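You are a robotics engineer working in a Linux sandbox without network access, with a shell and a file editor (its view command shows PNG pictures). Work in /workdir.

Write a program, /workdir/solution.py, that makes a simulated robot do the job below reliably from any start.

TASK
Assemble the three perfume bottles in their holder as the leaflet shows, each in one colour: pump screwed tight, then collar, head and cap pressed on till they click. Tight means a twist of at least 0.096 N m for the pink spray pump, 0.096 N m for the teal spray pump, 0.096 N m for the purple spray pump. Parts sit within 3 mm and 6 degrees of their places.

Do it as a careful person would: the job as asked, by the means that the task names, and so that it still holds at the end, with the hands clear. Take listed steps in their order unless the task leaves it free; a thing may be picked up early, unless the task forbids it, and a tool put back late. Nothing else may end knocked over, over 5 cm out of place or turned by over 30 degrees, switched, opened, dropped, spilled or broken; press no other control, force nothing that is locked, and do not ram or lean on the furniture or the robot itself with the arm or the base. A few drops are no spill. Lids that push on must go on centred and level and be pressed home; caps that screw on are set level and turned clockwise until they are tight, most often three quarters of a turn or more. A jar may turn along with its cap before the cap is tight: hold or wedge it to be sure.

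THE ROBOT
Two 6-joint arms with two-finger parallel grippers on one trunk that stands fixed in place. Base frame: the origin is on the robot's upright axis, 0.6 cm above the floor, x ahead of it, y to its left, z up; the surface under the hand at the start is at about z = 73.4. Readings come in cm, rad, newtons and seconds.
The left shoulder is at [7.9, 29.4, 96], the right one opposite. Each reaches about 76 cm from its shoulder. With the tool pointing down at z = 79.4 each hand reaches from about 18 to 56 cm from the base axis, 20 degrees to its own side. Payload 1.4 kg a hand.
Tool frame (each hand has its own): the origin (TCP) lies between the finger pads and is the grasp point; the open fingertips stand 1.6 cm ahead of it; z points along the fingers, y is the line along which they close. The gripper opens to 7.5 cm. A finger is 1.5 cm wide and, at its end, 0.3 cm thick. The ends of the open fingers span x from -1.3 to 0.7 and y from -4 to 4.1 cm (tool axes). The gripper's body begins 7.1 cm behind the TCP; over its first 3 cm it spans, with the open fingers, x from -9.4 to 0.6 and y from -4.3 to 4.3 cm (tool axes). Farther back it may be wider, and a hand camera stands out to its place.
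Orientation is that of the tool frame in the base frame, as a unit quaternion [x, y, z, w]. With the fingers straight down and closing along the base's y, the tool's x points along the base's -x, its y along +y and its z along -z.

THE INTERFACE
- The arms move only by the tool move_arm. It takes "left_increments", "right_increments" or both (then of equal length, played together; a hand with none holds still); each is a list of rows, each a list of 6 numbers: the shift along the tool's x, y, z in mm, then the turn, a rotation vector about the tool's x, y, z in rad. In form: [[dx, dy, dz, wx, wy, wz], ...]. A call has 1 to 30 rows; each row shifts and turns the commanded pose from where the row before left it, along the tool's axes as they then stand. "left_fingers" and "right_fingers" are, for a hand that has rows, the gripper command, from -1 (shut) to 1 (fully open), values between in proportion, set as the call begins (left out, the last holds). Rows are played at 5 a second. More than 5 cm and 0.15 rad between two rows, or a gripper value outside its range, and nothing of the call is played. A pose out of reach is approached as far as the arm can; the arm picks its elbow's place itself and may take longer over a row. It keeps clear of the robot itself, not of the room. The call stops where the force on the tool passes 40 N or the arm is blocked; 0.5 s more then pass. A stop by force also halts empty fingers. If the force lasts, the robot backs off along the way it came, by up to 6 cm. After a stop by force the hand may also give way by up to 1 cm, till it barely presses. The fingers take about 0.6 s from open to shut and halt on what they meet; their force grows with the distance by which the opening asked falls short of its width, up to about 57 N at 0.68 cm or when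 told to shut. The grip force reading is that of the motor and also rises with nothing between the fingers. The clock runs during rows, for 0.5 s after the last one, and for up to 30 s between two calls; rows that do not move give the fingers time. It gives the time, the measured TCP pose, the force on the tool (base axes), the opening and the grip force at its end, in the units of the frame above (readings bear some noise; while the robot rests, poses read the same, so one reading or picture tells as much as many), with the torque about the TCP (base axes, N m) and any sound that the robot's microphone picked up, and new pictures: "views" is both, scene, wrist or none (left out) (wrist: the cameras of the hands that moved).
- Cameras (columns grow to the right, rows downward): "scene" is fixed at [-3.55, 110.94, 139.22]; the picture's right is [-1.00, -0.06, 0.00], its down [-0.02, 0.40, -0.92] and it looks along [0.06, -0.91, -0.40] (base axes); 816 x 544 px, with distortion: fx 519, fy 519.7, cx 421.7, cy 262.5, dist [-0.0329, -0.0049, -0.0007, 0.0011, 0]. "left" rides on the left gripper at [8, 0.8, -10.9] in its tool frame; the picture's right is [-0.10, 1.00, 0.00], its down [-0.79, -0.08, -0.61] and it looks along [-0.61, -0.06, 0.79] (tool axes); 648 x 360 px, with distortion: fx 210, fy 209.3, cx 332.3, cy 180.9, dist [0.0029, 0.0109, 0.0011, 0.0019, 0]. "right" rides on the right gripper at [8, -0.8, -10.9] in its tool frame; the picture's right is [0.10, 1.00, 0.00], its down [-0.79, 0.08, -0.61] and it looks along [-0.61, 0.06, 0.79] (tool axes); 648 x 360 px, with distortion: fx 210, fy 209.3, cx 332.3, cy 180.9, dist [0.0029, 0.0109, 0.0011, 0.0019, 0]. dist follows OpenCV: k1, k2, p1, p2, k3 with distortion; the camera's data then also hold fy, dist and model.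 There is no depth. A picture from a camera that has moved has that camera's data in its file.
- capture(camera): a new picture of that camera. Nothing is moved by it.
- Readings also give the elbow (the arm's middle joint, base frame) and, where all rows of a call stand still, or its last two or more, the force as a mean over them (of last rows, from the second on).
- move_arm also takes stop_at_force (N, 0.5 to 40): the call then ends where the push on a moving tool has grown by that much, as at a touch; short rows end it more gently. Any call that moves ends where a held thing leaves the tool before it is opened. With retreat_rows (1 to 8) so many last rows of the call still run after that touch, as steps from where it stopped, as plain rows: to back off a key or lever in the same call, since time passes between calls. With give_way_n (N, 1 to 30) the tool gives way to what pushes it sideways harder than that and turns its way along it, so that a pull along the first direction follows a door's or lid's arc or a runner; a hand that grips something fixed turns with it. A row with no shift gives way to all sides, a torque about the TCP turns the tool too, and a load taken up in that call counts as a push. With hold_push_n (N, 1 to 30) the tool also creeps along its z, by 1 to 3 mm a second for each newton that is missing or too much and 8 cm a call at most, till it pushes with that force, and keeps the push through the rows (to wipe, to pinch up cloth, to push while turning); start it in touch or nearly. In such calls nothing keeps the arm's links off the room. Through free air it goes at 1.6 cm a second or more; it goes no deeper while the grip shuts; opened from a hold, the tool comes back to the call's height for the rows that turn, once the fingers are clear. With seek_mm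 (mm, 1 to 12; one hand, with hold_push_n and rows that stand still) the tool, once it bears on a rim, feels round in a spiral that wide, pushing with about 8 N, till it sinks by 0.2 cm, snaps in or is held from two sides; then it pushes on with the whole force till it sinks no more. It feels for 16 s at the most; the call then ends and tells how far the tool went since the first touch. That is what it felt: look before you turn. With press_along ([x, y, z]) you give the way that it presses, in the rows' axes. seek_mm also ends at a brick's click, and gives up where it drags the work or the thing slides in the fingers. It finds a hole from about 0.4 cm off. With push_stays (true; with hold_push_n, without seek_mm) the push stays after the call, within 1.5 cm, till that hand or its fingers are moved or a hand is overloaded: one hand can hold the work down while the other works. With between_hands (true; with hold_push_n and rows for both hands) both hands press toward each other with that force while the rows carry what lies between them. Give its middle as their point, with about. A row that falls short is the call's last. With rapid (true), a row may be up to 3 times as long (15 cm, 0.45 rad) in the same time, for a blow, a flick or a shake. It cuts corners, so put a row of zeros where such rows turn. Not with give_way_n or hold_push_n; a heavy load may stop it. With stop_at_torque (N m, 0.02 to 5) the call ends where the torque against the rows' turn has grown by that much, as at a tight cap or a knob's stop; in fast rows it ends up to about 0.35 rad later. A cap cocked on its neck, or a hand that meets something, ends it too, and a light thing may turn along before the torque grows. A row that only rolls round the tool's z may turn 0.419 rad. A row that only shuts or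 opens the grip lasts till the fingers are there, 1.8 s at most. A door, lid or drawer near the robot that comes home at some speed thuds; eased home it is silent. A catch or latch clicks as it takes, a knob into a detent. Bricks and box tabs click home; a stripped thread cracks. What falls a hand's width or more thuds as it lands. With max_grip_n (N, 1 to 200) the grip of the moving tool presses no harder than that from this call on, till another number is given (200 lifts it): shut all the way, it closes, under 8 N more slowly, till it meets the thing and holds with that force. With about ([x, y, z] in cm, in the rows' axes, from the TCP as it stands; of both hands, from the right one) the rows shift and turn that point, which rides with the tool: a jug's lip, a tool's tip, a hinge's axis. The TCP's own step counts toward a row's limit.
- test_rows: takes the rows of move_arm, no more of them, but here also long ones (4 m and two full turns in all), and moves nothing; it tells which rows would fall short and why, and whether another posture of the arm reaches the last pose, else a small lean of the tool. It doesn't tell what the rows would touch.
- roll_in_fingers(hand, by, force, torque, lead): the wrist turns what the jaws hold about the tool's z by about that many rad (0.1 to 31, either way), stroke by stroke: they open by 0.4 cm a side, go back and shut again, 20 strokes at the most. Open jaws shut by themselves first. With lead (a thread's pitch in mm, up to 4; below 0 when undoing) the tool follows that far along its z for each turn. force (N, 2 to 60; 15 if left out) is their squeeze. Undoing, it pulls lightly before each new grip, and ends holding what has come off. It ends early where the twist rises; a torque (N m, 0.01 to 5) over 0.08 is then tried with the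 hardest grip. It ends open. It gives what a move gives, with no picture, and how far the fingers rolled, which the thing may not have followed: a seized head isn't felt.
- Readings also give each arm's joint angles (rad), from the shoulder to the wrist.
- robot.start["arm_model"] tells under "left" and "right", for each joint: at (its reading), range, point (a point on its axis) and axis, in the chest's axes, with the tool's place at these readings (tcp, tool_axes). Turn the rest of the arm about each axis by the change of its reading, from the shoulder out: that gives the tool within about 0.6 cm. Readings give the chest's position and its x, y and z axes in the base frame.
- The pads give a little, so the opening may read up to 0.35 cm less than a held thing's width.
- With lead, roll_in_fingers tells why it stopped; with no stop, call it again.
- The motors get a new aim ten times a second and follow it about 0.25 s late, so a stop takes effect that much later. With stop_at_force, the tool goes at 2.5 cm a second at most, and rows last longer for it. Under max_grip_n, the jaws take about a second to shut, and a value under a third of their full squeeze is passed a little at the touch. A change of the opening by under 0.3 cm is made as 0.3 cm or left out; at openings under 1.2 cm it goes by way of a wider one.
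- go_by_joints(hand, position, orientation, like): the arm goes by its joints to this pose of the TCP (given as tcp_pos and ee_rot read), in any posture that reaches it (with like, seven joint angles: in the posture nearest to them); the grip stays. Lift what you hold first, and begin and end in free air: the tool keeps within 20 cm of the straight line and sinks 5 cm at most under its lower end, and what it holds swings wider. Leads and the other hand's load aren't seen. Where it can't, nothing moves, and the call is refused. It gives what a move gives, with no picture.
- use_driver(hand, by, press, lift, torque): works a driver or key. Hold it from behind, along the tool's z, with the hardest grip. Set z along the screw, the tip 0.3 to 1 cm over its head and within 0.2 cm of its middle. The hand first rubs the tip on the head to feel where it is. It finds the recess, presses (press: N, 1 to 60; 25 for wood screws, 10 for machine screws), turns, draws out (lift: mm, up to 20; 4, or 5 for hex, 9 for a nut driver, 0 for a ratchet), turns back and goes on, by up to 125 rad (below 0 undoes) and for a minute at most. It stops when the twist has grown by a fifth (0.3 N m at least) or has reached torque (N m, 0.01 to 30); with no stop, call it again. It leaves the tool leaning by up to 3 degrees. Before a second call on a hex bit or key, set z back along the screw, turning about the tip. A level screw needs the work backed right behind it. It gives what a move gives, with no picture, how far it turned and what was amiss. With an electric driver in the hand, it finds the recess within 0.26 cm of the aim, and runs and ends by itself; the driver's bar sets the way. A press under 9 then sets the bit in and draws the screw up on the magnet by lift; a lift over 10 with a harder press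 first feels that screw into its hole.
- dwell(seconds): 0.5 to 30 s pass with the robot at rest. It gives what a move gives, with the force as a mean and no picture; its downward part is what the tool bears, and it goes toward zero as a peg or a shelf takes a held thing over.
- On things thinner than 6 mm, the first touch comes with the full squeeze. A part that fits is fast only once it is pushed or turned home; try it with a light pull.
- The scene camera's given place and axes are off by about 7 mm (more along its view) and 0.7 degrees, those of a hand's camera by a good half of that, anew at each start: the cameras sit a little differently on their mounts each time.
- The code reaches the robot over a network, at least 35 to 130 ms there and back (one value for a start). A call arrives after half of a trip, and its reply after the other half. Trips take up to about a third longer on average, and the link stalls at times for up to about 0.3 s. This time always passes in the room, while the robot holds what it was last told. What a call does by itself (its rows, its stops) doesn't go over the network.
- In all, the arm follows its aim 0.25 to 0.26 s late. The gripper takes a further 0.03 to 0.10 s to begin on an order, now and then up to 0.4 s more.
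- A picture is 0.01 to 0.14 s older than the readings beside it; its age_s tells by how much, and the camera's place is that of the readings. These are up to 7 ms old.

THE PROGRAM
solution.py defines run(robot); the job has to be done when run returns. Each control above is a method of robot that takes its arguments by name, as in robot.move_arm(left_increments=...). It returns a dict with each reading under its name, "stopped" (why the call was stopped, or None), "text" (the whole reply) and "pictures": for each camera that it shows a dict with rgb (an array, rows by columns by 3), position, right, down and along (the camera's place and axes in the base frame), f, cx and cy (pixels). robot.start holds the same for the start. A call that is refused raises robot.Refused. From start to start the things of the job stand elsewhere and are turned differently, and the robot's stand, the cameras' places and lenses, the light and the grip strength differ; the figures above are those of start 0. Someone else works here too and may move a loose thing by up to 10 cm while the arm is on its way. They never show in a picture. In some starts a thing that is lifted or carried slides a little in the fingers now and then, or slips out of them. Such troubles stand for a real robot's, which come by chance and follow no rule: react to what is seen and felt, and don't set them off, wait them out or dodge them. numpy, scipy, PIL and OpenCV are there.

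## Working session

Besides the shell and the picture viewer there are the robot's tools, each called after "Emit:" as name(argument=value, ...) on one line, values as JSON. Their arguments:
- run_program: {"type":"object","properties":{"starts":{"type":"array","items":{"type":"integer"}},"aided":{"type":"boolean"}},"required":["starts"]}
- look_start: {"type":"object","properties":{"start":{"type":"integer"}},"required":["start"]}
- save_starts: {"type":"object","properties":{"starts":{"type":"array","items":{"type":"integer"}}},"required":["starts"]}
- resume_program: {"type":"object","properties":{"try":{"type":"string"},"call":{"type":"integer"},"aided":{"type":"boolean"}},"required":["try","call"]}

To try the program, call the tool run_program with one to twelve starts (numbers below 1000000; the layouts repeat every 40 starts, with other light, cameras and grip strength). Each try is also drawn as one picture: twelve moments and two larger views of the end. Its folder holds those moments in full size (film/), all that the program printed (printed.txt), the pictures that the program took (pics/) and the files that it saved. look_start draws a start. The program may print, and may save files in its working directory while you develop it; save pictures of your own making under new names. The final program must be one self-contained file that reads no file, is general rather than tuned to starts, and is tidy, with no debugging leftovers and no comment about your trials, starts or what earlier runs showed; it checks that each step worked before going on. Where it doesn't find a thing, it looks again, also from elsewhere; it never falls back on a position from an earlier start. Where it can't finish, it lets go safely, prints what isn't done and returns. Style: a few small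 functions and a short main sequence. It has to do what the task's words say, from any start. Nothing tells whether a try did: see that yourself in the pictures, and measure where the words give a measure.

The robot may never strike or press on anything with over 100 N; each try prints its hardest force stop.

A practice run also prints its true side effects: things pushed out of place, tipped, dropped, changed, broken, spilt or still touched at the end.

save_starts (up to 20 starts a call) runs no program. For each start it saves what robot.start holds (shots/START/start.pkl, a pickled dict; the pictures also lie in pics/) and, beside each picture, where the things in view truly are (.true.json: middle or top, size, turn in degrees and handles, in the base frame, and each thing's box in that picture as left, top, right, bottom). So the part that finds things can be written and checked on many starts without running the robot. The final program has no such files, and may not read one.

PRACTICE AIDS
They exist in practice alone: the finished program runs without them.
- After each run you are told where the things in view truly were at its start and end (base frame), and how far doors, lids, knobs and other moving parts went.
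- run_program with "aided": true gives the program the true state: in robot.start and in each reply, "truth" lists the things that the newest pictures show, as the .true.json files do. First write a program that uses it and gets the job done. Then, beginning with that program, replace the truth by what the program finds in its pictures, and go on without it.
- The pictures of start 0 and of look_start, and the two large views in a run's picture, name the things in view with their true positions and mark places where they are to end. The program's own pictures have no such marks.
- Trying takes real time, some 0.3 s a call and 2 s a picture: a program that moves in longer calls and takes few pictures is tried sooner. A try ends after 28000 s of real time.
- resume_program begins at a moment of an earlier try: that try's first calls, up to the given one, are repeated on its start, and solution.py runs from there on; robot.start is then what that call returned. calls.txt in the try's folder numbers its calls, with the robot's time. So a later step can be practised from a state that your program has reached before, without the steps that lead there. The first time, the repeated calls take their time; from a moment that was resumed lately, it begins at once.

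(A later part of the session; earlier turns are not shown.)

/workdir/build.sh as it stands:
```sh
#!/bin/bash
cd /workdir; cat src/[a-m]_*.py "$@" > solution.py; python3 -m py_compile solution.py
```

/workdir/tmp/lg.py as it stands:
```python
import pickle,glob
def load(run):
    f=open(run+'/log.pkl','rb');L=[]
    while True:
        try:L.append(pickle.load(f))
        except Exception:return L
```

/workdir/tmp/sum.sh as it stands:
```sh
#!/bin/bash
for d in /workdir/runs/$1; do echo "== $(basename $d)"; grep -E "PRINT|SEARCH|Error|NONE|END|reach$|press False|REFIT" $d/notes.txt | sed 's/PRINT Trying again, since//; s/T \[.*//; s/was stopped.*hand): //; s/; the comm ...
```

Emit:
run_program(starts=[52,54,56,57,59,60,62,65,67,70])

```text
start 52: the program ran to its end; ended at 2881 s after 2621 calls; force stops 0; side effects: none; picture: runs/034_start52/film.png
truly, at the start (base frame, cm): pink perfume bottle middle [58.1, 12.2, 77.8], turned -125.0 degrees; teal perfume bottle middle [58.1, -24.3, 77.8], turned 27.0 degrees; purple perfume bottle middle [57.1, -2.5, 77.8], turned -30.0 degrees; pink spray pump middle [34.7, -34.3, 75.8], turned 96.0 degrees; pink bottle collar middle [25.8, -23.6, 75.6], turned -165.0 degrees; pink spray head middle [60.0, -16.1, 75.4], turned 122.0 degrees; pink bottle cap middle [34.9, 9.7, 76.5], turned 177.0 degrees; teal spray pump middle [29.2, -2.2, 75.8], turned -96.0 degrees; teal bottle collar middle [49.1, -36.5, 75.6], turned -100.0 degrees; teal spray head middle [29.2, -19.2, 75.4], turned -151.0 degrees; teal bottle cap middle [41.0, -1.9, 76.5], turned -10.0 degrees; purple spray pump middle [37.0, -16.7, 75.8], turned -108.0 degrees; purple bottle collar middle [52.5, -9.2, 75.6], turned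 113.0 degrees; purple spray head middle [27.1, -9.7, 75.4], turned 27.0 degrees; purple bottle cap middle [47.8, 21.8, 76.5], turned 27.0 degrees; pink gift box right lid wing middle [35.0, 44.1, 74.9], turned to 0.0 degrees (shut 90.0, open 0.0)
truly, at the end (base frame, cm): pink perfume bottle middle [46.9, -0.2, 78.4], turned -91.0 degrees; teal perfume bottle middle [46.8, -8.6, 78.4], turned 88.0 degrees; purple perfume bottle middle [46.6, -17.2, 78.4], turned -92.0 degrees; pink bottle collar middle [46.9, -0.2, 81.4], turned 142.0 degrees; pink bottle cap middle [46.9, -0.2, 82.6], turned 154.0 degrees; teal bottle collar middle [46.8, -8.6, 81.4], turned -63.0 degrees; teal bottle cap middle [46.8, -8.6, 82.6], turned 8.0 degrees; purple bottle collar middle [46.6, -17.2, 81.4], turned 113.0 degrees; purple bottle cap middle [46.6, -17.2, 82.6], turned -15.0 degrees; pink gift box right lid wing middle [35.0, 44.1, 74.9], turned to 0.0 degrees (shut 90.0, open 0.0); pink gift box right back ear middle [34.0, 53.5, 74.9], turned to 0.0 degrees (shut 90.0, open 0.0); pink gift box lid middle [44.7, 44.2, 74.9], turned to -0.0 degrees (shut 90.0, open 0.0); pink gift box lid flap middle [44.5, 35.8, 74.9], turned to 0.0 degrees (shut 90.0, open 0.0); pink gift box back wall middle [44.9, 53.1, 74.9], turned to -0.0 degrees (shut 90.0, open 0.0); pink gift box right side middle [34.1, 62.8, 74.9], turned to -0.0 degrees (shut 90.0, open 0.0); pink gift box middle [45.0, 62.6, 74.9], turned 179.0 degrees
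truly, parts that move: pink gift box right lid wing turns from 90 (shut) to 0 (open) degrees: 0 at the start, 0 to 0 on the way, 0 at the end; pink gift box lid flap turns from 90 (shut) to 0 (open) degrees: 0 at the start, 0 to 0 on the way, 0 at the end; pink gift box right back ear turns from 90 (shut) to 0 (open) degrees: 0 at the start, 0 to 0 on the way, 0 at the end; pink gift box lid turns from 90 (shut) to 0 (open) degrees: -0 at the start, -0 to -0 on the way, -0 at the end; pink gift box back wall turns from 90 (shut) to 0 (open) degrees: -0 at the start, -0 to -0 on the way, -0 at the end; pink gift box right side turns from 90 (shut) to 0 (open) degrees: -0 at the start, -0 to -0 on the way, -0 at the end

start 54: the program ran to its end; ended at 1992 s after 1586 calls; force stops 0; side effects: none; picture: runs/034_start54/film.png
truly, at the start (base frame, cm): pink perfume bottle middle [62.1, 13.6, 77.9], turned -159.0 degrees; teal perfume bottle middle [62.8, -11.1, 77.9], turned -62.0 degrees; purple perfume bottle middle [53.0, 8.1, 77.9], turned -180.0 degrees; pink spray pump middle [51.1, -23.2, 75.8], turned 85.0 degrees; pink bottle collar middle [29.5, -16.7, 75.6], turned -179.0 degrees; pink spray head middle [39.2, -6.3, 75.4], turned 51.0 degrees; pink bottle cap middle [39.0, -12.3, 76.6], turned 51.0 degrees; teal spray pump middle [55.2, -7.1, 75.8], turned -33.0 degrees; teal bottle collar middle [56.4, -23.2, 75.6], turned -170.0 degrees; teal spray head middle [47.8, -38.2, 75.4], turned -24.0 degrees; teal bottle cap middle [42.7, 5.6, 76.6], turned -25.0 degrees; purple spray pump middle [36.8, -19.4, 75.8], turned 6.0 degrees; purple bottle collar middle [53.8, -15.8, 75.6], turned -26.0 degrees; purple spray head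 middle [30.3, 10.3, 75.4], turned 0.0 degrees; purple bottle cap middle [63.8, 20.7, 76.6], turned -114.0 degrees; pink gift box right lid wing middle [45.6, 41.4, 74.9], turned to 0.0 degrees (shut 90.0, open 0.0)
truly, at the end (base frame, cm): pink perfume bottle middle [49.4, -4.3, 78.5], turned -102.0 degrees; teal perfume bottle middle [47.7, -12.6, 78.5], turned -101.0 degrees; purple perfume bottle middle [45.9, -21.0, 78.5], turned -102.0 degrees; pink bottle collar middle [49.4, -4.3, 81.4], turned 169.0 degrees; pink bottle cap middle [49.4, -4.3, 82.7], turned 58.0 degrees; teal bottle collar middle [47.7, -12.6, 81.4], turned -157.0 degrees; teal bottle cap middle [47.7, -12.6, 82.7], turned -51.0 degrees; purple bottle collar middle [45.9, -21.0, 81.4], turned -33.0 degrees; purple bottle cap middle [45.9, -21.0, 82.7], turned -157.0 degrees; pink gift box right lid wing middle [45.6, 41.4, 74.9], turned to 0.0 degrees (shut 90.0, open 0.0); pink gift box right back ear middle [46.3, 50.8, 74.9], turned to 0.0 degrees (shut 90.0, open 0.0); pink gift box right side middle [48.1, 59.9, 74.9], turned to -0.0 degrees (shut 90.0, open 0.0); pink gift box lid middle [55.2, 39.7, 74.9], turned to -0.0 degrees (shut 90.0, open 0.0); pink gift box lid flap middle [53.5, 31.5, 74.9], turned to 0.0 degrees (shut 90.0, open 0.0); pink gift box back wall middle [56.9, 48.5, 74.9], turned to -0.0 degrees (shut 90.0, open 0.0); pink blusher middle [28.2, -76.1, 75.2], turned -101.0 degrees
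truly, parts that move: pink gift box right lid wing turns from 90 (shut) to 0 (open) degrees: 0 at the start, 0 to 0 on the way, 0 at the end; pink gift box lid flap turns from 90 (shut) to 0 (open) degrees: 0 at the start, 0 to 0 on the way, 0 at the end; pink gift box right back ear turns from 90 (shut) to 0 (open) degrees: 0 at the start, 0 to 0 on the way, 0 at the end; pink gift box left lid wing turns from 90 (shut) to 0 (open) degrees: 0 at the start, 0 to 0 on the way, 0 at the end; pink gift box right side turns from 90 (shut) to 0 (open) degrees: -0 at the start, -0 to -0 on the way, -0 at the end; pink gift box lid turns from 90 (shut) to 0 (open) degrees: -0 at the start, -0 to -0 on the way, -0 at the end; pink gift box back wall turns from 90 (shut) to 0 (open) degrees: -0 at the start, -0 to -0 on the way, -0 at the end

start 56: the program ran to its end; ended at 2142 s after 1690 calls; force stops 0; side effects: none; picture: runs/034_start56/film.png
truly, at the start (base frame, cm): pink perfume bottle middle [34.5, -10.3, 77.9], turned 134.0 degrees; teal perfume bottle middle [52.8, 31.6, 77.9], turned 79.0 degrees; purple perfume bottle middle [33.7, 21.2, 77.9], turned 168.0 degrees; pink spray pump middle [56.6, -4.2, 75.8], turned 105.0 degrees; pink bottle collar middle [63.1, -5.1, 75.6], turned 156.0 degrees; pink spray head middle [65.0, -12.6, 75.4], turned 164.0 degrees; pink bottle cap middle [44.1, -4.5, 76.6], turned -6.0 degrees; teal spray pump middle [42.4, 16.7, 75.8], turned -126.0 degrees; teal bottle collar middle [60.6, 3.7, 75.6], turned 154.0 degrees; teal spray head middle [42.0, 6.2, 75.4], turned -166.0 degrees; teal bottle cap middle [26.9, 6.2, 76.6], turned 4.0 degrees; purple spray pump middle [62.2, -27.3, 75.8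], turned 145.0 degrees; purple bottle collar middle [44.0, -17.7, 75.6], turned 168.0 degrees; purple spray head middle [55.9, -12.9, 75.4], turned 13.0 degrees; purple bottle cap middle [60.1, 9.8, 76.6], turned 122.0 degrees; pink gift box lid flap middle [42.5, 41.6, 74.9], turned to 0.0 degrees (shut 90.0, open 0.0)
truly, at the end (base frame, cm): pink perfume bottle middle [48.3, 6.0, 78.5], turned 95.0 degrees; teal perfume bottle middle [49.1, -2.5, 78.5], turned 95.0 degrees; purple perfume bottle middle [49.8, -10.9, 78.5], turned 94.0 degrees; pink bottle collar middle [48.3, 6.0, 81.4], turned 145.0 degrees; pink bottle cap middle [48.3, 6.0, 82.7], turned -40.0 degrees; teal bottle collar middle [49.1, -2.5, 81.4], turned 125.0 degrees; teal bottle cap middle [49.1, -2.5, 82.7], turned -30.0 degrees; purple bottle collar middle [49.8, -10.9, 81.4], turned 95.0 degrees; purple bottle cap middle [49.8, -10.9, 82.7], turned 104.0 degrees; pink gift box right lid wing middle [32.1, 48.9, 74.9], turned to 0.0 degrees (shut 90.0, open 0.0); pink gift box lid flap middle [42.5, 41.6, 74.9], turned to 0.0 degrees (shut 90.0, open 0.0); pink gift box lid middle [41.8, 50.0, 74.9], turned to -0.0 degrees (shut 90.0, open 0.0); pink gift box left lid wing middle [51.5, 50.5, 74.9], turned to 0.0 degrees (shut 90.0, open 0.0); pink blusher middle [48.0, -68.7, 75.2], turned -85.0 degrees; brown bronzer middle [55.9, -68.1, 75.2], turned -85.0 degrees
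truly, parts that move: pink gift box lid flap turns from 90 (shut) to 0 (open) degrees: 0 at the start, 0 to 0 on the way, 0 at the end; pink gift box right lid wing turns from 90 (shut) to 0 (open) degrees: 0 at the start, 0 to 0 on the way, 0 at the end; pink gift box lid turns from 90 (shut) to 0 (open) degrees: -0 at the start, -0 to -0 on the way, -0 at the end; pink gift box left lid wing turns from 90 (shut) to 0 (open) degrees: 0 at the start, 0 to 0 on the way, 0 at the end

start 57: the program ran to its end; ended at 2035 s after 1556 calls; force stops 0; side effects: none; picture: runs/034_start57/film.png
truly, at the start (base frame, cm): pink perfume bottle middle [38.6, 16.6, 77.2], turned -76.0 degrees; teal perfume bottle middle [38.9, -12.5, 77.2], turned 101.0 degrees; purple perfume bottle middle [38.8, 8.4, 77.2], turned -162.0 degrees; pink spray pump middle [41.3, -31.8, 75.1], turned -37.0 degrees; pink bottle collar middle [25.1, -36.9, 74.9], turned -22.0 degrees; pink spray head middle [46.2, 10.8, 74.7], turned -64.0 degrees; pink bottle cap middle [61.4, 8.3, 75.9], turned -48.0 degrees; teal spray pump middle [52.8, -24.6, 75.1], turned 77.0 degrees; teal bottle collar middle [37.2, -41.4, 74.9], turned -111.0 degrees; teal spray head middle [54.9, -30.7, 74.7], turned 96.0 degrees; teal bottle cap middle [47.3, 1.1, 75.9], turned 123.0 degrees; purple spray pump middle [26.9, -31.0, 75.1], turned 159.0 degrees; purple bottle collar middle [30.8, -16.7, 74.9], turned 179.0 degrees; purple spray head middle [56.2, 2.0, 74.7], turned -157.0 degrees; purple bottle cap middle [34.2, -0.9, 75.9], turned -67.0 degrees; pink gift box right lid wing middle [45.8, 35.8, 74.2], turned to 0.0 degrees (shut 90.0, open 0.0)
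truly, at the end (base frame, cm): pink perfume bottle middle [48.7, -10.0, 77.8], turned -103.0 degrees; teal perfume bottle middle [46.8, -18.3, 77.8], turned 76.0 degrees; purple perfume bottle middle [44.9, -26.6, 77.8], turned 78.0 degrees; pink bottle collar middle [48.7, -10.0, 80.7], turned 72.0 degrees; pink bottle cap middle [48.7, -10.0, 82.0], turned -75.0 degrees; teal spray pump middle [46.8, -18.3, 78.9], turned 116.0 degrees; teal bottle collar middle [46.8, -18.3, 80.7], turned -31.0 degrees; teal spray head middle [46.8, -18.3, 82.3], turned 108.0 degrees; teal bottle cap middle [46.8, -18.3, 82.0], turned 103.0 degrees; purple spray pump middle [44.9, -26.6, 78.9], turned 146.0 degrees; purple bottle collar middle [44.9, -26.6, 80.7], turned 160.0 degrees; purple spray head middle [44.9, -26.6, 82.3], turned 169.0 degrees; purple bottle cap middle [44.9, -26.6, 82.0], turned -107.0 degrees; pink gift box right lid wing middle [45.8, 35.8, 74.2], turned to 0.0 degrees (shut 90.0, open 0.0); pink gift box right back ear middle [46.8, 45.2, 74.2], turned to 0.0 degrees (shut 90.0, open 0.0); pink gift box right side middle [48.8, 54.2, 74.2], turned to -0.0 degrees (shut 90.0, open 0.0)
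truly, parts that move: pink gift box right lid wing turns from 90 (shut) to 0 (open) degrees: 0 at the start, 0 to 0 on the way, 0 at the end; pink gift box lid flap turns from 90 (shut) to 0 (open) degrees: 0 at the start, 0 to 0 on the way, 0 at the end; pink gift box right back ear turns from 90 (shut) to 0 (open) degrees: 0 at the start, 0 to 0 on the way, 0 at the end; pink gift box lid turns from 90 (shut) to 0 (open) degrees: -0 at the start, -0 to -0 on the way, -0 at the end; pink gift box right side turns from 90 (shut) to 0 (open) degrees: -0 at the start, -0 to -0 on the way, -0 at the end; pink gift box back wall turns from 90 (shut) to 0 (open) degrees: -0 at the start, -0 to -0 on the way, -0 at the end; pink gift box left lid wing turns from 90 (shut) to 0 (open) degrees: 0 at the start, 0 to 0 on the way, 0 at the end

start 59: the program ran to its end; ended at 1838 s after 1502 calls; force stops 0; side effects: none; picture: runs/034_start59/film.png
truly, at the start (base frame, cm): pink perfume bottle middle [40.6, 5.0, 77.5], turned 163.0 degrees; teal perfume bottle middle [30.9, -1.8, 77.5], turned 175.0 degrees; purple perfume bottle middle [48.9, 8.2, 77.5], turned 19.0 degrees; pink spray pump middle [25.3, -10.9, 75.4], turned 54.0 degrees; pink bottle collar middle [26.7, -37.0, 75.2], turned 134.0 degrees; pink spray head middle [39.3, -17.5, 75.0], turned 158.0 degrees; pink bottle cap middle [29.7, 8.7, 76.2], turned 132.0 degrees; teal spray pump middle [41.1, -27.9, 75.4], turned -116.0 degrees; teal bottle collar middle [44.0, -8.3, 75.2], turned 46.0 degrees; teal spray head middle [45.2, -20.8, 75.0], turned -38.0 degrees; teal bottle cap middle [30.3, 20.1, 76.2], turned -16.0 degrees; purple spray pump middle [46.8, -0.2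, 75.4], turned -52.0 degrees; purple bottle collar middle [26.7, -20.9, 75.2], turned -89.0 degrees; purple spray head middle [23.9, 15.3, 75.0], turned -83.0 degrees; purple bottle cap middle [52.5, 15.1, 76.2], turned 127.0 degrees; pink gift box right lid wing middle [35.2, 44.8, 74.5], turned to 0.0 degrees (shut 90.0, open 0.0)
truly, at the end (base frame, cm): pink perfume bottle middle [37.3, -1.0, 78.1], turned 78.0 degrees; teal perfume bottle middle [35.3, -9.2, 78.1], turned -104.0 degrees; purple perfume bottle middle [33.3, -17.5, 78.1], turned 75.0 degrees; pink bottle cap middle [37.3, -1.0, 82.3], turned 112.0 degrees; teal bottle collar middle [35.3, -9.2, 81.0], turned 53.0 degrees; teal bottle cap middle [35.3, -9.2, 82.3], turned -38.0 degrees; purple bottle collar middle [33.3, -17.5, 81.0], turned -107.0 degrees; purple bottle cap middle [33.3, -17.5, 82.3], turned 87.0 degrees; pink gift box right lid wing middle [35.2, 44.8, 74.5], turned to 0.0 degrees (shut 90.0, open 0.0); pink gift box right back ear middle [36.3, 54.2, 74.5], turned to 0.0 degrees (shut 90.0, open 0.0); pink gift box lid flap middle [42.8, 34.7, 74.5], turned to 0.0 degrees (shut 90.0, open 0.0); pink gift box lid middle [44.8, 42.9, 74.5], turned to -0.0 degrees (shut 90.0, open 0.0); pink gift box back wall middle [46.9, 51.5, 74.5], turned to -0.0 degrees (shut 90.0, open 0.0); pink gift box right side middle [38.4, 63.2, 74.5], turned to -0.0 degrees (shut 90.0, open 0.0); pink gift box left lid wing middle [54.2, 40.3, 74.5], turned to 0.0 degrees (shut 90.0, open 0.0); pink gift box middle [49.1, 60.7, 74.5], turned 166.0 degrees
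truly, parts that move: pink gift box right lid wing turns from 90 (shut) to 0 (open) degrees: 0 at the start, 0 to 0 on the way, 0 at the end; pink gift box lid flap turns from 90 (shut) to 0 (open) degrees: 0 at the start, 0 to 0 on the way, 0 at the end; pink gift box right back ear turns from 90 (shut) to 0 (open) degrees: 0 at the start, 0 to 0 on the way, 0 at the end; pink gift box lid turns from 90 (shut) to 0 (open) degrees: -0 at the start, -0 to -0 on the way, -0 at the end; pink gift box left lid wing turns from 90 (shut) to 0 (open) degrees: 0 at the start, 0 to 0 on the way, 0 at the end; pink gift box back wall turns from 90 (shut) to 0 (open) degrees: -0 at the start, -0 to -0 on the way, -0 at the end; pink gift box right side turns from 90 (shut) to 0 (open) degrees: -0 at the start, -0 to -0 on the way, -0 at the end

start 60: the program ran to its end; ended at 2080 s after 1581 calls; force stops 0; side effects: none; picture: runs/034_start60/film.png
truly, at the start (base frame, cm): pink perfume bottle middle [36.5, 3.7, 77.7], turned -37.0 degrees; teal perfume bottle middle [24.9, 10.7, 77.7], turned 159.0 degrees; purple perfume bottle middle [47.0, -25.1, 77.7], turned 25.0 degrees; pink spray pump middle [21.8, -2.6, 75.7], turned 171.0 degrees; pink bottle collar middle [27.2, -18.6, 75.5], turned 163.0 degrees; pink bottle cap middle [49.1, 16.1, 76.4], turned -14.0 degrees; teal spray pump middle [18.3, -22.5, 75.6], turned -168.0 degrees; teal bottle collar middle [27.7, -25.9, 75.5], turned -161.0 degrees; teal spray head middle [46.5, -42.2, 75.3], turned 8.0 degrees; teal bottle cap middle [18.8, 2.6, 76.4], turned -121.0 degrees; purple spray pump middle [41.6, -16.0, 75.7], turned -117.0 degrees; purple bottle collar middle [35.1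, -41.3, 75.5], turned -68.0 degrees; purple spray head middle [26.2, -13.0, 75.3], turned -97.0 degrees; purple bottle cap middle [47.1, 5.5, 76.4], turned -142.0 degrees; pink gift box lid flap middle [39.3, 28.5, 74.8], turned to 0.0 degrees (shut 90.0, open 0.0); perfume bottles leaflet middle [66.3, -18.7, 87.9], turned -106.0 degrees
truly, at the end (base frame, cm): pink perfume bottle middle [36.7, -7.5, 78.3], turned -100.0 degrees; teal perfume bottle middle [35.4, -15.9, 78.3], turned 80.0 degrees; purple perfume bottle middle [34.0, -24.3, 78.3], turned 81.0 degrees; pink bottle collar middle [36.7, -7.5, 81.3], turned 146.0 degrees; pink bottle cap middle [36.7, -7.5, 82.5], turned -46.0 degrees; teal bottle collar middle [35.4, -15.9, 81.3], turned -137.0 degrees; teal bottle cap middle [35.4, -15.9, 82.5], turned 58.0 degrees; purple bottle collar middle [34.0, -24.3, 81.3], turned 1.0 degrees; purple bottle cap middle [34.0, -24.3, 82.5], turned -159.0 degrees; pink gift box right lid wing middle [30.9, 38.0, 74.8], turned to 0.0 degrees (shut 90.0, open 0.0); pink gift box right back ear middle [31.2, 47.5, 74.8], turned to 0.0 degrees (shut 90.0, open 0.0); pink gift box lid middle [40.6, 36.8, 74.8], turned to -0.0 degrees (shut 90.0, open 0.0); pink gift box back wall middle [41.9, 45.6, 74.8], turned to -0.0 degrees (shut 90.0, open 0.0); pink gift box lid flap middle [39.3, 28.5, 74.8], turned to 0.0 degrees (shut 90.0, open 0.0); pink gift box left lid wing middle [50.1, 35.0, 74.8], turned to 0.0 degrees (shut 90.0, open 0.0); pink gift box left back ear middle [52.7, 44.1, 74.8], turned to 0.0 degrees (shut 90.0, open 0.0)
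truly, parts that move: pink gift box lid flap turns from 90 (shut) to 0 (open) degrees: 0 at the start, 0 to 0 on the way, 0 at the end; pink gift box right lid wing turns from 90 (shut) to 0 (open) degrees: 0 at the start, 0 to 0 on the way, 0 at the end; pink gift box right back ear turns from 90 (shut) to 0 (open) degrees: 0 at the start, 0 to 0 on the way, 0 at the end; pink gift box lid turns from 90 (shut) to 0 (open) degrees: -0 at the start, -0 to -0 on the way, -0 at the end; pink gift box left lid wing turns from 90 (shut) to 0 (open) degrees: 0 at the start, 0 to 0 on the way, 0 at the end; pink gift box back wall turns from 90 (shut) to 0 (open) degrees: -0 at the start, -0 to -0 on the way, -0 at the end; pink gift box left back ear turns from 90 (shut) to 0 (open) degrees: 0 at the start, 0 to 0 on the way, 0 at the end

start 62: the program ran to its end; ended at 1807 s after 1427 calls; force stops 0; side effects: none; picture: runs/034_start62/film.png
truly, at the start (base frame, cm): pink perfume bottle middle [27.1, 33.9, 77.2], turned -50.0 degrees; teal perfume bottle middle [35.4, -9.0, 77.2], turned -112.0 degrees; purple perfume bottle middle [58.6, 34.3, 77.2], turned -74.0 degrees; pink spray pump middle [54.9, -15.9, 75.1], turned 88.0 degrees; pink bottle collar middle [23.2, -5.8, 74.9], turned -58.0 degrees; pink spray head middle [36.3, 1.7, 74.7], turned -117.0 degrees; pink bottle cap middle [51.8, 11.3, 75.9], turned 71.0 degrees; teal spray pump middle [37.1, -23.0, 75.1], turned -108.0 degrees; teal bottle collar middle [51.8, -4.4, 74.9], turned -179.0 degrees; teal spray head middle [23.3, 6.6, 74.7], turned 175.0 degrees; teal bottle cap middle [50.5, 20.1, 75.9], turned -98.0 degrees; purple spray pump middle [34.8, 9.0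, 75.1], turned -106.0 degrees; purple bottle collar middle [25.3, -21.6, 74.9], turned 42.0 degrees; purple spray head middle [49.7, -14.2, 74.7], turned 52.0 degrees; purple bottle cap middle [28.9, 9.7, 75.9], turned -56.0 degrees; pink gift box lid flap middle [42.3, 45.9, 74.2], turned to 0.0 degrees (shut 90.0, open 0.0)
truly, at the end (base frame, cm): pink perfume bottle middle [43.1, 9.8, 77.8], turned -95.0 degrees; teal perfume bottle middle [42.6, 1.3, 77.8], turned -94.0 degrees; purple perfume bottle middle [42.1, -7.2, 77.8], turned -95.0 degrees; pink bottle collar middle [43.1, 9.8, 80.7], turned -19.0 degrees; pink bottle cap middle [43.1, 9.8, 82.0], turned 63.0 degrees; teal bottle collar middle [42.6, 1.3, 80.7], turned -170.0 degrees; teal bottle cap middle [42.6, 1.3, 82.0], turned -123.0 degrees; purple spray pump middle [42.1, -7.2, 79.0], turned 130.0 degrees; purple bottle collar middle [42.1, -7.2, 80.7], turned 9.0 degrees; purple spray head middle [42.1, -7.1, 82.4], turned 66.0 degrees; purple bottle cap middle [42.1, -7.2, 82.0], turned -93.0 degrees; pink gift box right lid wing middle [33.0, 54.6, 74.2], turned to 0.0 degrees (shut 90.0, open 0.0); pink gift box lid flap middle [42.3, 45.9, 74.2], turned to 0.0 degrees (shut 90.0, open 0.0); pink gift box lid middle [42.8, 54.3, 74.2], turned to -0.0 degrees (shut 90.0, open 0.0); pink gift box right back ear middle [32.5, 64.0, 74.2], turned to 0.0 degrees (shut 90.0, open 0.0); pink blusher middle [32.1, -64.1, 74.5], turned -93.0 degrees
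truly, parts that move: pink gift box lid flap turns from 90 (shut) to 0 (open) degrees: 0 at the start, 0 to 0 on the way, 0 at the end; pink gift box right lid wing turns from 90 (shut) to 0 (open) degrees: 0 at the start, 0 to 0 on the way, 0 at the end; pink gift box lid turns from 90 (shut) to 0 (open) degrees: -0 at the start, -0 to -0 on the way, -0 at the end; pink gift box right back ear turns from 90 (shut) to 0 (open) degrees: 0 at the start, 0 to 0 on the way, 0 at the end

start 65: the program ran to its end; ended at 2123 s after 1769 calls; force stops 0; side effects: none; picture: runs/034_start65/film.png
truly, at the start (base frame, cm): pink perfume bottle middle [33.5, 9.2, 77.3], turned -90.0 degrees; teal perfume bottle middle [40.0, -9.1, 77.3], turned 164.0 degrees; purple perfume bottle middle [35.1, -17.3, 77.3], turned 72.0 degrees; pink spray pump middle [55.1, -1.6, 77.5], turned -36.0 degrees; pink bottle collar middle [48.9, -30.1, 75.1], turned -121.0 degrees; pink spray head middle [47.5, 10.5, 74.9], turned -52.0 degrees; pink bottle cap middle [41.5, 22.2, 76.0], turned -77.0 degrees; teal spray pump middle [60.0, 1.3, 75.3], turned -165.0 degrees; teal bottle collar middle [60.9, -10.9, 75.1], turned -104.0 degrees; teal spray head middle [53.3, 17.1, 74.9], turned -63.0 degrees; teal bottle cap middle [54.8, 11.0, 76.0], turned 105.0 degrees; purple spray pump middle [41.6, 1.0, 75.3], turned -71.0 degrees; purple bottle collar middle [65.9, -27.7, 75.1], turned 34.0 degrees; purple spray head middle [46.6, -0.9, 74.9], turned -102.0 degrees; purple bottle cap middle [38.3, 28.0, 76.0], turned -152.0 degrees; pink gift box right lid wing middle [27.3, 44.3, 74.4], turned to 0.0 degrees (shut 90.0, open 0.0)
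truly, at the end (base frame, cm): pink perfume bottle middle [50.0, 4.3, 77.9], turned -76.0 degrees; teal perfume bottle middle [52.0, -3.9, 77.9], turned 102.0 degrees; purple perfume bottle middle [54.0, -12.1, 77.9], turned 103.0 degrees; pink bottle cap middle [50.0, 4.3, 82.2], turned -101.0 degrees; teal bottle collar middle [52.0, -3.9, 80.9], turned -102.0 degrees; teal bottle cap middle [52.0, -3.9, 82.2], turned 154.0 degrees; purple spray pump middle [54.0, -12.1, 79.1], turned -160.0 degrees; purple bottle collar middle [54.0, -12.1, 80.9], turned 42.0 degrees; purple spray head middle [54.0, -12.1, 82.5], turned -5.0 degrees; purple bottle cap middle [54.0, -12.1, 82.2], turned 165.0 degrees; pink gift box right lid wing middle [27.3, 44.3, 74.4], turned to 0.0 degrees (shut 90.0, open 0.0); pink gift box lid middle [36.7, 46.8, 74.4], turned to -0.0 degrees (shut 90.0, open 0.0); pink gift box right back ear middle [24.0, 53.1, 74.4], turned to 0.0 degrees (shut 90.0, open 0.0); pink gift box lid flap middle [38.7, 38.6, 74.4], turned to 0.0 degrees (shut 90.0, open 0.0); pink gift box back wall middle [34.6, 55.5, 74.4], turned to -0.0 degrees (shut 90.0, open 0.0); pink gift box left lid wing middle [46.3, 48.8, 74.4], turned to 0.0 degrees (shut 90.0, open 0.0)
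truly, parts that move: pink gift box right lid wing turns from 90 (shut) to 0 (open) degrees: 0 at the start, 0 to 0 on the way, 0 at the end; pink gift box lid flap turns from 90 (shut) to 0 (open) degrees: 0 at the start, 0 to 0 on the way, 0 at the end; pink gift box lid turns from 90 (shut) to 0 (open) degrees: -0 at the start, -0 to -0 on the way, -0 at the end; pink gift box right back ear turns from 90 (shut) to 0 (open) degrees: 0 at the start, 0 to 0 on the way, 0 at the end; pink gift box back wall turns from 90 (shut) to 0 (open) degrees: -0 at the start, -0 to -0 on the way, -0 at the end; pink gift box left lid wing turns from 90 (shut) to 0 (open) degrees: 0 at the start, 0 to 0 on the way, 0 at the end

start 67: the program ran to its end; ended at 2165 s after 1691 calls; force stops 0; side effects: none; picture: runs/034_start67/film.png
truly, at the start (base frame, cm): pink perfume bottle middle [59.5, -13.9, 77.1], turned -157.0 degrees; teal perfume bottle middle [58.0, 15.5, 77.1], turned 36.0 degrees; purple perfume bottle middle [38.2, 3.2, 77.1], turned -118.0 degrees; pink spray pump middle [51.9, -4.0, 76.2], turned -56.0 degrees; pink bottle collar middle [34.9, -12.0, 74.9], turned -72.0 degrees; pink spray head middle [42.0, -18.5, 74.7], turned -125.0 degrees; pink bottle cap middle [37.6, 31.4, 75.8], turned 86.0 degrees; teal spray pump middle [59.2, -1.9, 75.1], turned 81.0 degrees; teal bottle collar middle [45.7, -31.1, 74.9], turned -41.0 degrees; teal spray head middle [31.3, -17.9, 74.7], turned 41.0 degrees; teal bottle cap middle [66.8, 27.1, 75.8], turned 179.0 degrees; purple spray pump middle [47.8, -15.8, 76.2], turned 23.0 degrees; purple bottle collar middle [35.5, -29.1, 74.9], turned 117.0 degrees; purple spray head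 middle [35.5, -4.9, 74.7], turned -56.0 degrees; purple bottle cap middle [59.8, 6.3, 75.8], turned 160.0 degrees; pink gift box right lid wing middle [44.0, 48.1, 74.2], turned to 0.0 degrees (shut 90.0, open 0.0)
truly, at the end (base frame, cm): pink perfume bottle middle [51.4, 2.8, 77.7], turned -97.0 degrees; teal perfume bottle middle [50.4, -5.6, 77.7], turned 83.0 degrees; purple perfume bottle middle [49.4, -14.1, 77.7], turned -97.0 degrees; pink bottle collar middle [51.4, 2.8, 80.7], turned -51.0 degrees; pink bottle cap middle [51.4, 2.8, 81.9], turned 54.0 degrees; teal bottle collar middle [50.4, -5.6, 80.7], turned -12.0 degrees; teal bottle cap middle [50.4, -5.6, 81.9], turned 146.0 degrees; purple bottle collar middle [49.4, -14.1, 80.7], turned 150.0 degrees; purple bottle cap middle [49.4, -14.1, 81.9], turned 166.0 degrees; pink gift box right lid wing middle [44.0, 48.1, 74.2], turned to 0.0 degrees (shut 90.0, open 0.0); pink gift box right back ear middle [44.0, 57.5, 74.2], turned to 0.0 degrees (shut 90.0, open 0.0); pink gift box lid flap middle [52.7, 38.8, 74.2], turned to 0.0 degrees (shut 90.0, open 0.0); pink gift box lid middle [53.7, 47.2, 74.2], turned to -0.0 degrees (shut 90.0, open 0.0); pink blusher middle [36.1, -70.4, 74.4], turned -97.0 degrees; pink gift box right side middle [45.1, 66.7, 74.2], turned to -0.0 degrees (shut 90.0, open 0.0); pink gift box back wall middle [54.8, 56.0, 74.2], turned to -0.0 degrees (shut 90.0, open 0.0)
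truly, parts that move: pink gift box right lid wing turns from 90 (shut) to 0 (open) degrees: 0 at the start, 0 to 0 on the way, 0 at the end; pink gift box lid flap turns from 90 (shut) to 0 (open) degrees: 0 at the start, 0 to 0 on the way, 0 at the end; pink gift box right back ear turns from 90 (shut) to 0 (open) degrees: 0 at the start, 0 to 0 on the way, 0 at the end; pink gift box lid turns from 90 (shut) to 0 (open) degrees: -0 at the start, -0 to -0 on the way, -0 at the end; pink gift box right side turns from 90 (shut) to 0 (open) degrees: -0 at the start, -0 to -0 on the way, -0 at the end; pink gift box back wall turns from 90 (shut) to 0 (open) degrees: -0 at the start, -0 to -0 on the way, -0 at the end

start 70: the program ran to its end; ended at 2077 s after 1686 calls; force stops 0; side effects: none; picture: runs/034_start70/film.png
truly, at the start (base frame, cm): pink perfume bottle middle [30.5, 8.2, 77.7], turned -125.0 degrees; teal perfume bottle middle [37.5, -0.8, 77.7], turned 132.0 degrees; purple perfume bottle middle [52.9, 14.7, 77.7], turned -169.0 degrees; pink spray pump middle [56.5, 1.9, 75.7], turned -98.0 degrees; pink bottle collar middle [46.9, -24.4, 75.5], turned 107.0 degrees; pink spray head middle [54.1, 9.6, 75.3], turned 105.0 degrees; pink bottle cap middle [36.2, 23.6, 76.4], turned -40.0 degrees; teal spray pump middle [66.0, -18.1, 75.7], turned 143.0 degrees; teal bottle collar middle [38.4, -12.0, 75.5], turned -41.0 degrees; teal spray head middle [53.4, -25.9, 75.3], turned 137.0 degrees; teal bottle cap middle [50.9, 40.9, 76.4], turned 99.0 degrees; purple spray pump middle [38.3, 13.1, 75.7], turned -118.0 degrees; purple bottle collar middle [35.1, -19.8, 75.5], turned 143.0 degrees; purple spray head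 middle [46.6, -14.7, 75.3], turned -74.0 degrees; purple bottle cap middle [26.0, 19.1, 76.4], turned -150.0 degrees; pink gift box lid flap middle [38.9, 44.0, 74.8], turned to 0.0 degrees (shut 90.0, open 0.0)
truly, at the end (base frame, cm): pink perfume bottle middle [47.9, 9.1, 78.3], turned -80.0 degrees; teal perfume bottle middle [49.4, 0.8, 78.3], turned 100.0 degrees; purple perfume bottle middle [50.9, -7.6, 78.3], turned 100.0 degrees; pink bottle cap middle [47.9, 9.1, 82.6], turned -52.0 degrees; teal bottle collar middle [49.4, 0.8, 81.3], turned -32.0 degrees; teal bottle cap middle [49.4, 0.8, 82.6], turned 57.0 degrees; purple spray pump middle [50.9, -7.6, 79.5], turned 141.0 degrees; purple bottle collar middle [50.9, -7.6, 81.3], turned 151.0 degrees; purple spray head middle [50.9, -7.6, 82.9], turned -67.0 degrees; purple bottle cap middle [50.9, -7.6, 82.6], turned 167.0 degrees; pink gift box right lid wing middle [27.9, 50.3, 74.8], turned to 0.0 degrees (shut 90.0, open 0.0); pink gift box lid flap middle [38.9, 44.0, 74.8], turned to 0.0 degrees (shut 90.0, open 0.0); pink gift box lid middle [37.4, 52.3, 74.8], turned to -0.0 degrees (shut 90.0, open 0.0); pink gift box right back ear middle [25.1, 59.4, 74.8], turned to 0.0 degrees (shut 90.0, open 0.0); pink gift box back wall middle [35.9, 61.1, 74.8], turned to -0.0 degrees (shut 90.0, open 0.0); pink gift box left lid wing middle [47.1, 53.7, 74.8], turned to 0.0 degrees (shut 90.0, open 0.0)
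truly, parts that move: pink gift box lid flap turns from 90 (shut) to 0 (open) degrees: 0 at the start, 0 to 0 on the way, 0 at the end; pink gift box right lid wing turns from 90 (shut) to 0 (open) degrees: 0 at the start, 0 to 0 on the way, 0 at the end; pink gift box lid turns from 90 (shut) to 0 (open) degrees: -0 at the start, -0 to -0 on the way, -0 at the end; pink gift box right back ear turns from 90 (shut) to 0 (open) degrees: 0 at the start, 0 to 0 on the way, 0 at the end; pink gift box left lid wing turns from 90 (shut) to 0 (open) degrees: 0 at the start, 0 to 0 on the way, 0 at the end; pink gift box back wall turns from 90 (shut) to 0 (open) degrees: -0 at the start, -0 to -0 on the way, -0 at the end
```

```bash
cd /workdir && tmp/sum.sh '034_*' 25; for d in runs/034_*; do echo $d $(tail -n 2 $d/notes.txt) snaps $(grep -c "'heard': 'snap'" $d/notes.txt) $(grep "stroke True" $d/notes.txt | awk '{print $4}'); done; grep -h heard runs/034_*/notes.txt | sed 's/.*heard//' | sort | uniq -c
```

```text
== 034_start52
[497]  the teal bottle hangs askew.
[736]   REFIT pink pump [0.25 0.54] [ 0.02 -0.08 -0.17  0.06  0.06 -0.  ]
[912]   REFIT pink pump [0.22 0.48] [-0.02 -0.    0.15 -0.    0.   -0.  ]
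[1023]   REFIT pink pump [0.15 0.48] [-0.07 -0.03  0.14 -0.01  0.01 -0.  ]
[1344]  the pink pump doesn't go home.
[1373]   REFIT pink pump [0.  0.6] [-1.49  0.1  -0.12 -0.   -0.06 -0.01]
[1394]  something is in the left hand's way.
[1833]  something is in the left hand's way.
== 034_start54
[996]   REFIT pink collar [0.27 1.  ] [-0.07 -0.05 -0.14 -0.    0.02  0.  ]
== 034_start56
[301]  the pink pump isn't where it was.
[303] SEARCH pink pump
[322]  the right jaws shut to 2.59 cm on something 2.1 cm wide.
[799]  the pink pump has shifted in the jaws.
[1145]  the left jaws shut to 0.0 cm on something 2.8 cm wide.
[1149]  the teal collar isn't where it was.
[1149] SEARCH teal collar
== 034_start57
[361]  the pink pump isn't where it was.
[361] SEARCH pink pump
[850]  the pink pump isn't where it was.
[850] SEARCH pink pump
== 034_start59
== 034_start60
[968]   REFIT pink collar [0.05 1.  ] [-0.07 -0.05 -0.11  0.   -0.    0.  ]
[1380]  the teal cap isn't where it was.
[1382] SEARCH teal cap
[1400]  the teal cap isn't where it was.
[1402] SEARCH teal cap
[1481]  the teal cap isn't where it was.
[1483] SEARCH teal cap
[1501]  the teal cap isn't where it was.
[1503] SEARCH teal cap
== 034_start62
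[873] SEARCH purple cap
== 034_start65
== 034_start67
[56]  the right jaws shut to 0.0 cm on something 0.3 cm wide.
[61]   REFIT pink pump [0.05 0.33] [-0.02 -0.59 -0.07 -0.1   0.07  0.17]
[78]  the left jaws shut to 0.0 cm on something 0.3 cm wide.
[82]   REFIT pink pump [0.08 0.37] [ 0.19 -0.42 -0.01 -0.02  0.02  0.02]
[88]  the pink pump isn't where it was.
[90] SEARCH pink pump
== 034_start70
[1092]  the teal collar isn't where it was.
[1094] SEARCH teal collar
[1429]   press False 21 1.29 
runs/034_start52 [2621] PRINT All three bottles are assembled. [2621] END cpu 151 snaps 9 19.2 19.4 20.2
runs/034_start54 [1586] PRINT All three bottles are assembled. [1586] END cpu 123 snaps 9 19.2 19.9 19.4
runs/034_start56 [1690] PRINT All three bottles are assembled. [1690] END cpu 135 snaps 9 20.9 19.9 19.9
runs/034_start57 [1556] PRINT All three bottles are assembled. [1556] END cpu 125 snaps 9 19.4 19.4 20.4
runs/034_start59 [1502] PRINT All three bottles are assembled. [1502] END cpu 125 snaps 9 19.4 20.1 19.4
runs/034_start60 [1581] PRINT All three bottles are assembled. [1581] END cpu 134 snaps 9 20.6 19.5 19.5
runs/034_start62 [1427] PRINT All three bottles are assembled. [1427] END cpu 123 snaps 9 19.4 19.2 19.2
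runs/034_start65 [1769] PRINT All three bottles are assembled. [1769] END cpu 144 snaps 9 20.2 20.4 20.6
runs/034_start67 [1691] PRINT All three bottles are assembled. [1691] END cpu 143 snaps 9 20.2 20.6 19.5
runs/034_start70 [1686] PRINT All three bottles are assembled. [1686] END cpu 119 snaps 9 19.2 19.0 19.2
     90 ': 'snap'} 
```

```bash
cd /workdir && ./build.sh; awk -F'[][]' '$2>=100 && $2<=1500' runs/034_start52/notes.txt | grep -v "low {" | cut -c1-120 | awk '/lower/{printf "%s(%s,%s,%s) ",$1,$3,$4,$5;next}{print "\n"$0}' | grep -v '^$'; awk -F'[][]' '$2>=1800 && $2<=1860' runs/034_start52/notes.txt | cut -c1-140; echo; awk -F'[][]' '$2>=1370 && $2<=1540' runs/034_start60/notes.txt | cut -c1-140
```

```text
[100] ADVANCE teal bottle [ 58.63 -24.45   3.12] up 1.00 cpu 39
[100]   plan teal bottle 6.4 right seat lean 24 rel 24 w 3.36
[116]   picked 3.38 22.2 [-0.02  0.    0.1  -0.   -0.01 -0.  ]
[137](-0.2,0.6,11.8) [168](0.0,0.1,10.7) [197](0.0,0.2,11.4) [230](0.5,0.4,11.2) [255](-0.1,-0.3,11.2) [283](0.5,1.1,11.2) [319](0.2,0.2,10.5) [348](-0.0,0.1,10.4) [374](0.9,1.1,10.7) [399](-0.3,0.3,11.1) [428](-0.4,-0.3,9.9) [462](0.6,0.2,11.5) [496](1.0,0.8,8.3) 
[497] PRINT Trying again, since the teal bottle hangs askew.
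[523](0.7,0.9,-1.1) 
[530] ADVANCE teal bottle [27.42  7.49  2.94] up 1.00 cpu 49
[530]   plan teal bottle 6.2 right seat lean 6 rel 6 w 4.16
[550]   picked 4.17 21.6 [-0.11  0.01 -0.03  0.   -0.01 -0.  ]
[597](1.0,-0.1,-0.3) 
[604] ADVANCE purple bottle [57.34 -2.56  3.13] up 1.00 cpu 52
[604]   plan purple bottle 6.2 right seat lean 36 rel 36 w 4.16
[620]   picked 4.17 21.6 [-0.13  0.02  0.04 -0.    0.01  0.  ]
[667](0.4,0.6,1.0) 
[674] ADVANCE pink pump [ 34.63 -32.91   1.05] up -0.01 cpu 55
[674]   plan pink pump 6.7 right [34.87 -8.57  1.13] lean 0 rel -90 w 2.06
[689]   picked 2.04 20.3 [ 0.01  0.02 -0.04 -0.    0.    0.  ]
[714](0.0,-0.6,-1.9) 
[721] ADVANCE pink pump [34.21 -8.25  0.98] up -0.00 cpu 64
[721]   plan pink pump 5.7 right seat lean -24 rel 66 w 2.06
[736]   REFIT pink pump [0.25 0.54] [ 0.02 -0.08 -0.17  0.06  0.06 -0.  ]
[736]   picked 2.01 20.9 [-0.26  0.04  0.14 -0.   -0.09  0.  ]
[763](4.4,3.0,38.5) [795](3.5,2.8,37.1) [832](4.3,2.3,37.2) [869](4.7,2.4,35.6) [907](3.6,1.9,34.6) 
[912]   REFIT pink pump [0.22 0.48] [-0.02 -0.    0.15 -0.    0.   -0.  ]
[936](1.5,0.6,33.2) [965](1.1,1.7,11.8) [989](-0.3,0.1,10.3) [1013](1.5,0.9,10.1) 
[1023]   REFIT pink pump [0.15 0.48] [-0.07 -0.03  0.14 -0.01  0.01 -0.  ]
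[1045](1.6,0.5,10.8) [1076](0.5,1.7,11.5) [1112](-0.6,-0.2,9.1) [1144](1.3,1.0,11.4) [1167](1.7,0.6,11.8) [1199](1.1,1.2,11.9) [1236](0.9,0.2,12.7) [1267](0.7,0.9,12.6) [1291](0.9,0.7,10.9) [1314](0.5,1.0,12.6) [1343](2.5,0.3,8.3) 
[1344] PRINT Trying again, since the pink pump doesn't go home.
[1370](1.1,0.8,-3.1) 
[1373]   REFIT pink pump [0.  0.6] [-1.49  0.1  -0.12 -0.   -0.06 -0.01]
[1377] ADVANCE pink pump [26.46  7.75  0.91] up 0.07 cpu 78
[1377]   plan pink pump 5.1 left seat lean -24 rel 66 w 2.06
[1394] PRINT Trying again, since something is in the left hand's way.
[1396] ADVANCE teal pump [27.49 -2.31  1.58] up 0.14 cpu 79
[1396]   plan teal pump 6.5 left [33.02 -0.5   1.14] lean -1 rel -90 w 2.06
[1410]   picked 2.04 21.3 [-0.02 -0.02  0.04 -0.    0.    0.  ]
[1437](-0.3,-0.2,-0.9) 
[1444] ADVANCE teal pump [32.66 -1.19  1.06] up 0.00 cpu 91
[1444]   plan teal pump 5.7 left seat lean -24 rel 66 w 2.06
[1459]   picked 2.01 21.6 [ 0.02 -0.01  0.06 -0.   -0.01  0.01]
[1484](-0.2,1.0,32.6) 
[1810]   stroke True 19.4 [-0.    0.    5.26] 
[1817] ADVANCE pink pump [26.36  7.74  1.03] up 0.00 cpu 106
[1817]   plan pink pump 5.1 left seat lean -24 rel 66 w 2.06
[1833] PRINT Trying again, since something is in the left hand's way.
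[1835] ADVANCE pink pump [26.36  7.69  1.03] up 0.00 cpu 108
[1835]   plan pink pump 6.6 right [32.95 -0.55  1.14] lean -6 rel 84 w 2.06
[1851]   picked 2.01 20.8 [ 0.06  0.03 -0.09 -0.   -0.    0.  ]

[1371] ADVANCE teal cap [19.05  2.71  1.78] up 1.00 cpu 119
[1371]   plan teal cap 6.6 right seat lean -12 rel -12 w 3.28
[1380] PRINT Trying again, since the teal cap isn't where it was.
[1382] SEARCH teal cap
[1387]   found teal cap 0.09 [ 37.51 -19.33   1.8 ] 1.0
[1392]   found teal cap 0.44 [19.06  2.95  1.8 ] 1.0
[1392] ADVANCE teal cap [19.08  2.8   1.8 ] up 1.00 cpu 121
[1392]   plan teal cap 5.9 right seat lean -12 rel -12 w 3.28
[1400] PRINT Trying again, since the teal cap isn't where it was.
[1402] SEARCH teal cap
[1407]   found teal cap 0.07 [20.61  2.22  1.8 ] 1.0
[1411]   found teal cap 0.55 [19.31  2.55  1.8 ] 1.0
[1411] ADVANCE purple cap [47.39  5.54  1.79] up 1.00 cpu 124
[1411]   plan purple cap 6.7 right seat lean 24 rel 24 w 3.28
[1434]   picked 3.21 21.0 [0.11 0.   0.22 0.   0.   0.  ]
[1462]   lower 1.8 0.7 -0.1 
[1465]   ! {'heard': 'snap'} 
[1466]   press True 21 3.17 
[1472] ADVANCE teal cap [19.07  2.7   1.8 ] up 1.00 cpu 126
[1472]   plan teal cap 6.6 right seat lean -12 rel -12 w 3.28
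[1481] PRINT Trying again, since the teal cap isn't where it was.
[1483] SEARCH teal cap
[1488]   found teal cap 0.07 [20.77  2.53  1.8 ] 1.0
[1493]   found teal cap 0.46 [19.25  2.92  1.8 ] 1.0
[1493] ADVANCE teal cap [19.05  2.75  1.8 ] up 1.00 cpu 129
[1493]   plan teal cap 6.0 right seat lean -12 rel -12 w 3.28
[1501] PRINT Trying again, since the teal cap isn't where it was.
[1503] SEARCH teal cap
[1508]   found teal cap 0.07 [20.45  2.5   1.8 ] 1.0
[1512]   found teal cap 0.56 [19.2   2.79  1.8 ] 1.0
[1512] ADVANCE teal cap [19.07  2.69  1.8 ] up 1.00 cpu 131
[1512]   plan teal cap 5.2 left seat lean -30 rel -30 w 3.28
[1528]   picked 3.17 21.3 [ 0.08 -0.02 -0.1   0.    0.   -0.01]
```

```bash
cd /workdir/tmp && python show.py 034_start52 z 103 112 116 120 125 142 && cp a.png b.png && python show.py 034_start52 z 732 734 736 740 745 768  && cp a.png c.png && python show.py 034_start60 m 1373 1375 1380 1400 1520 1524
```

```text
(no output)
```

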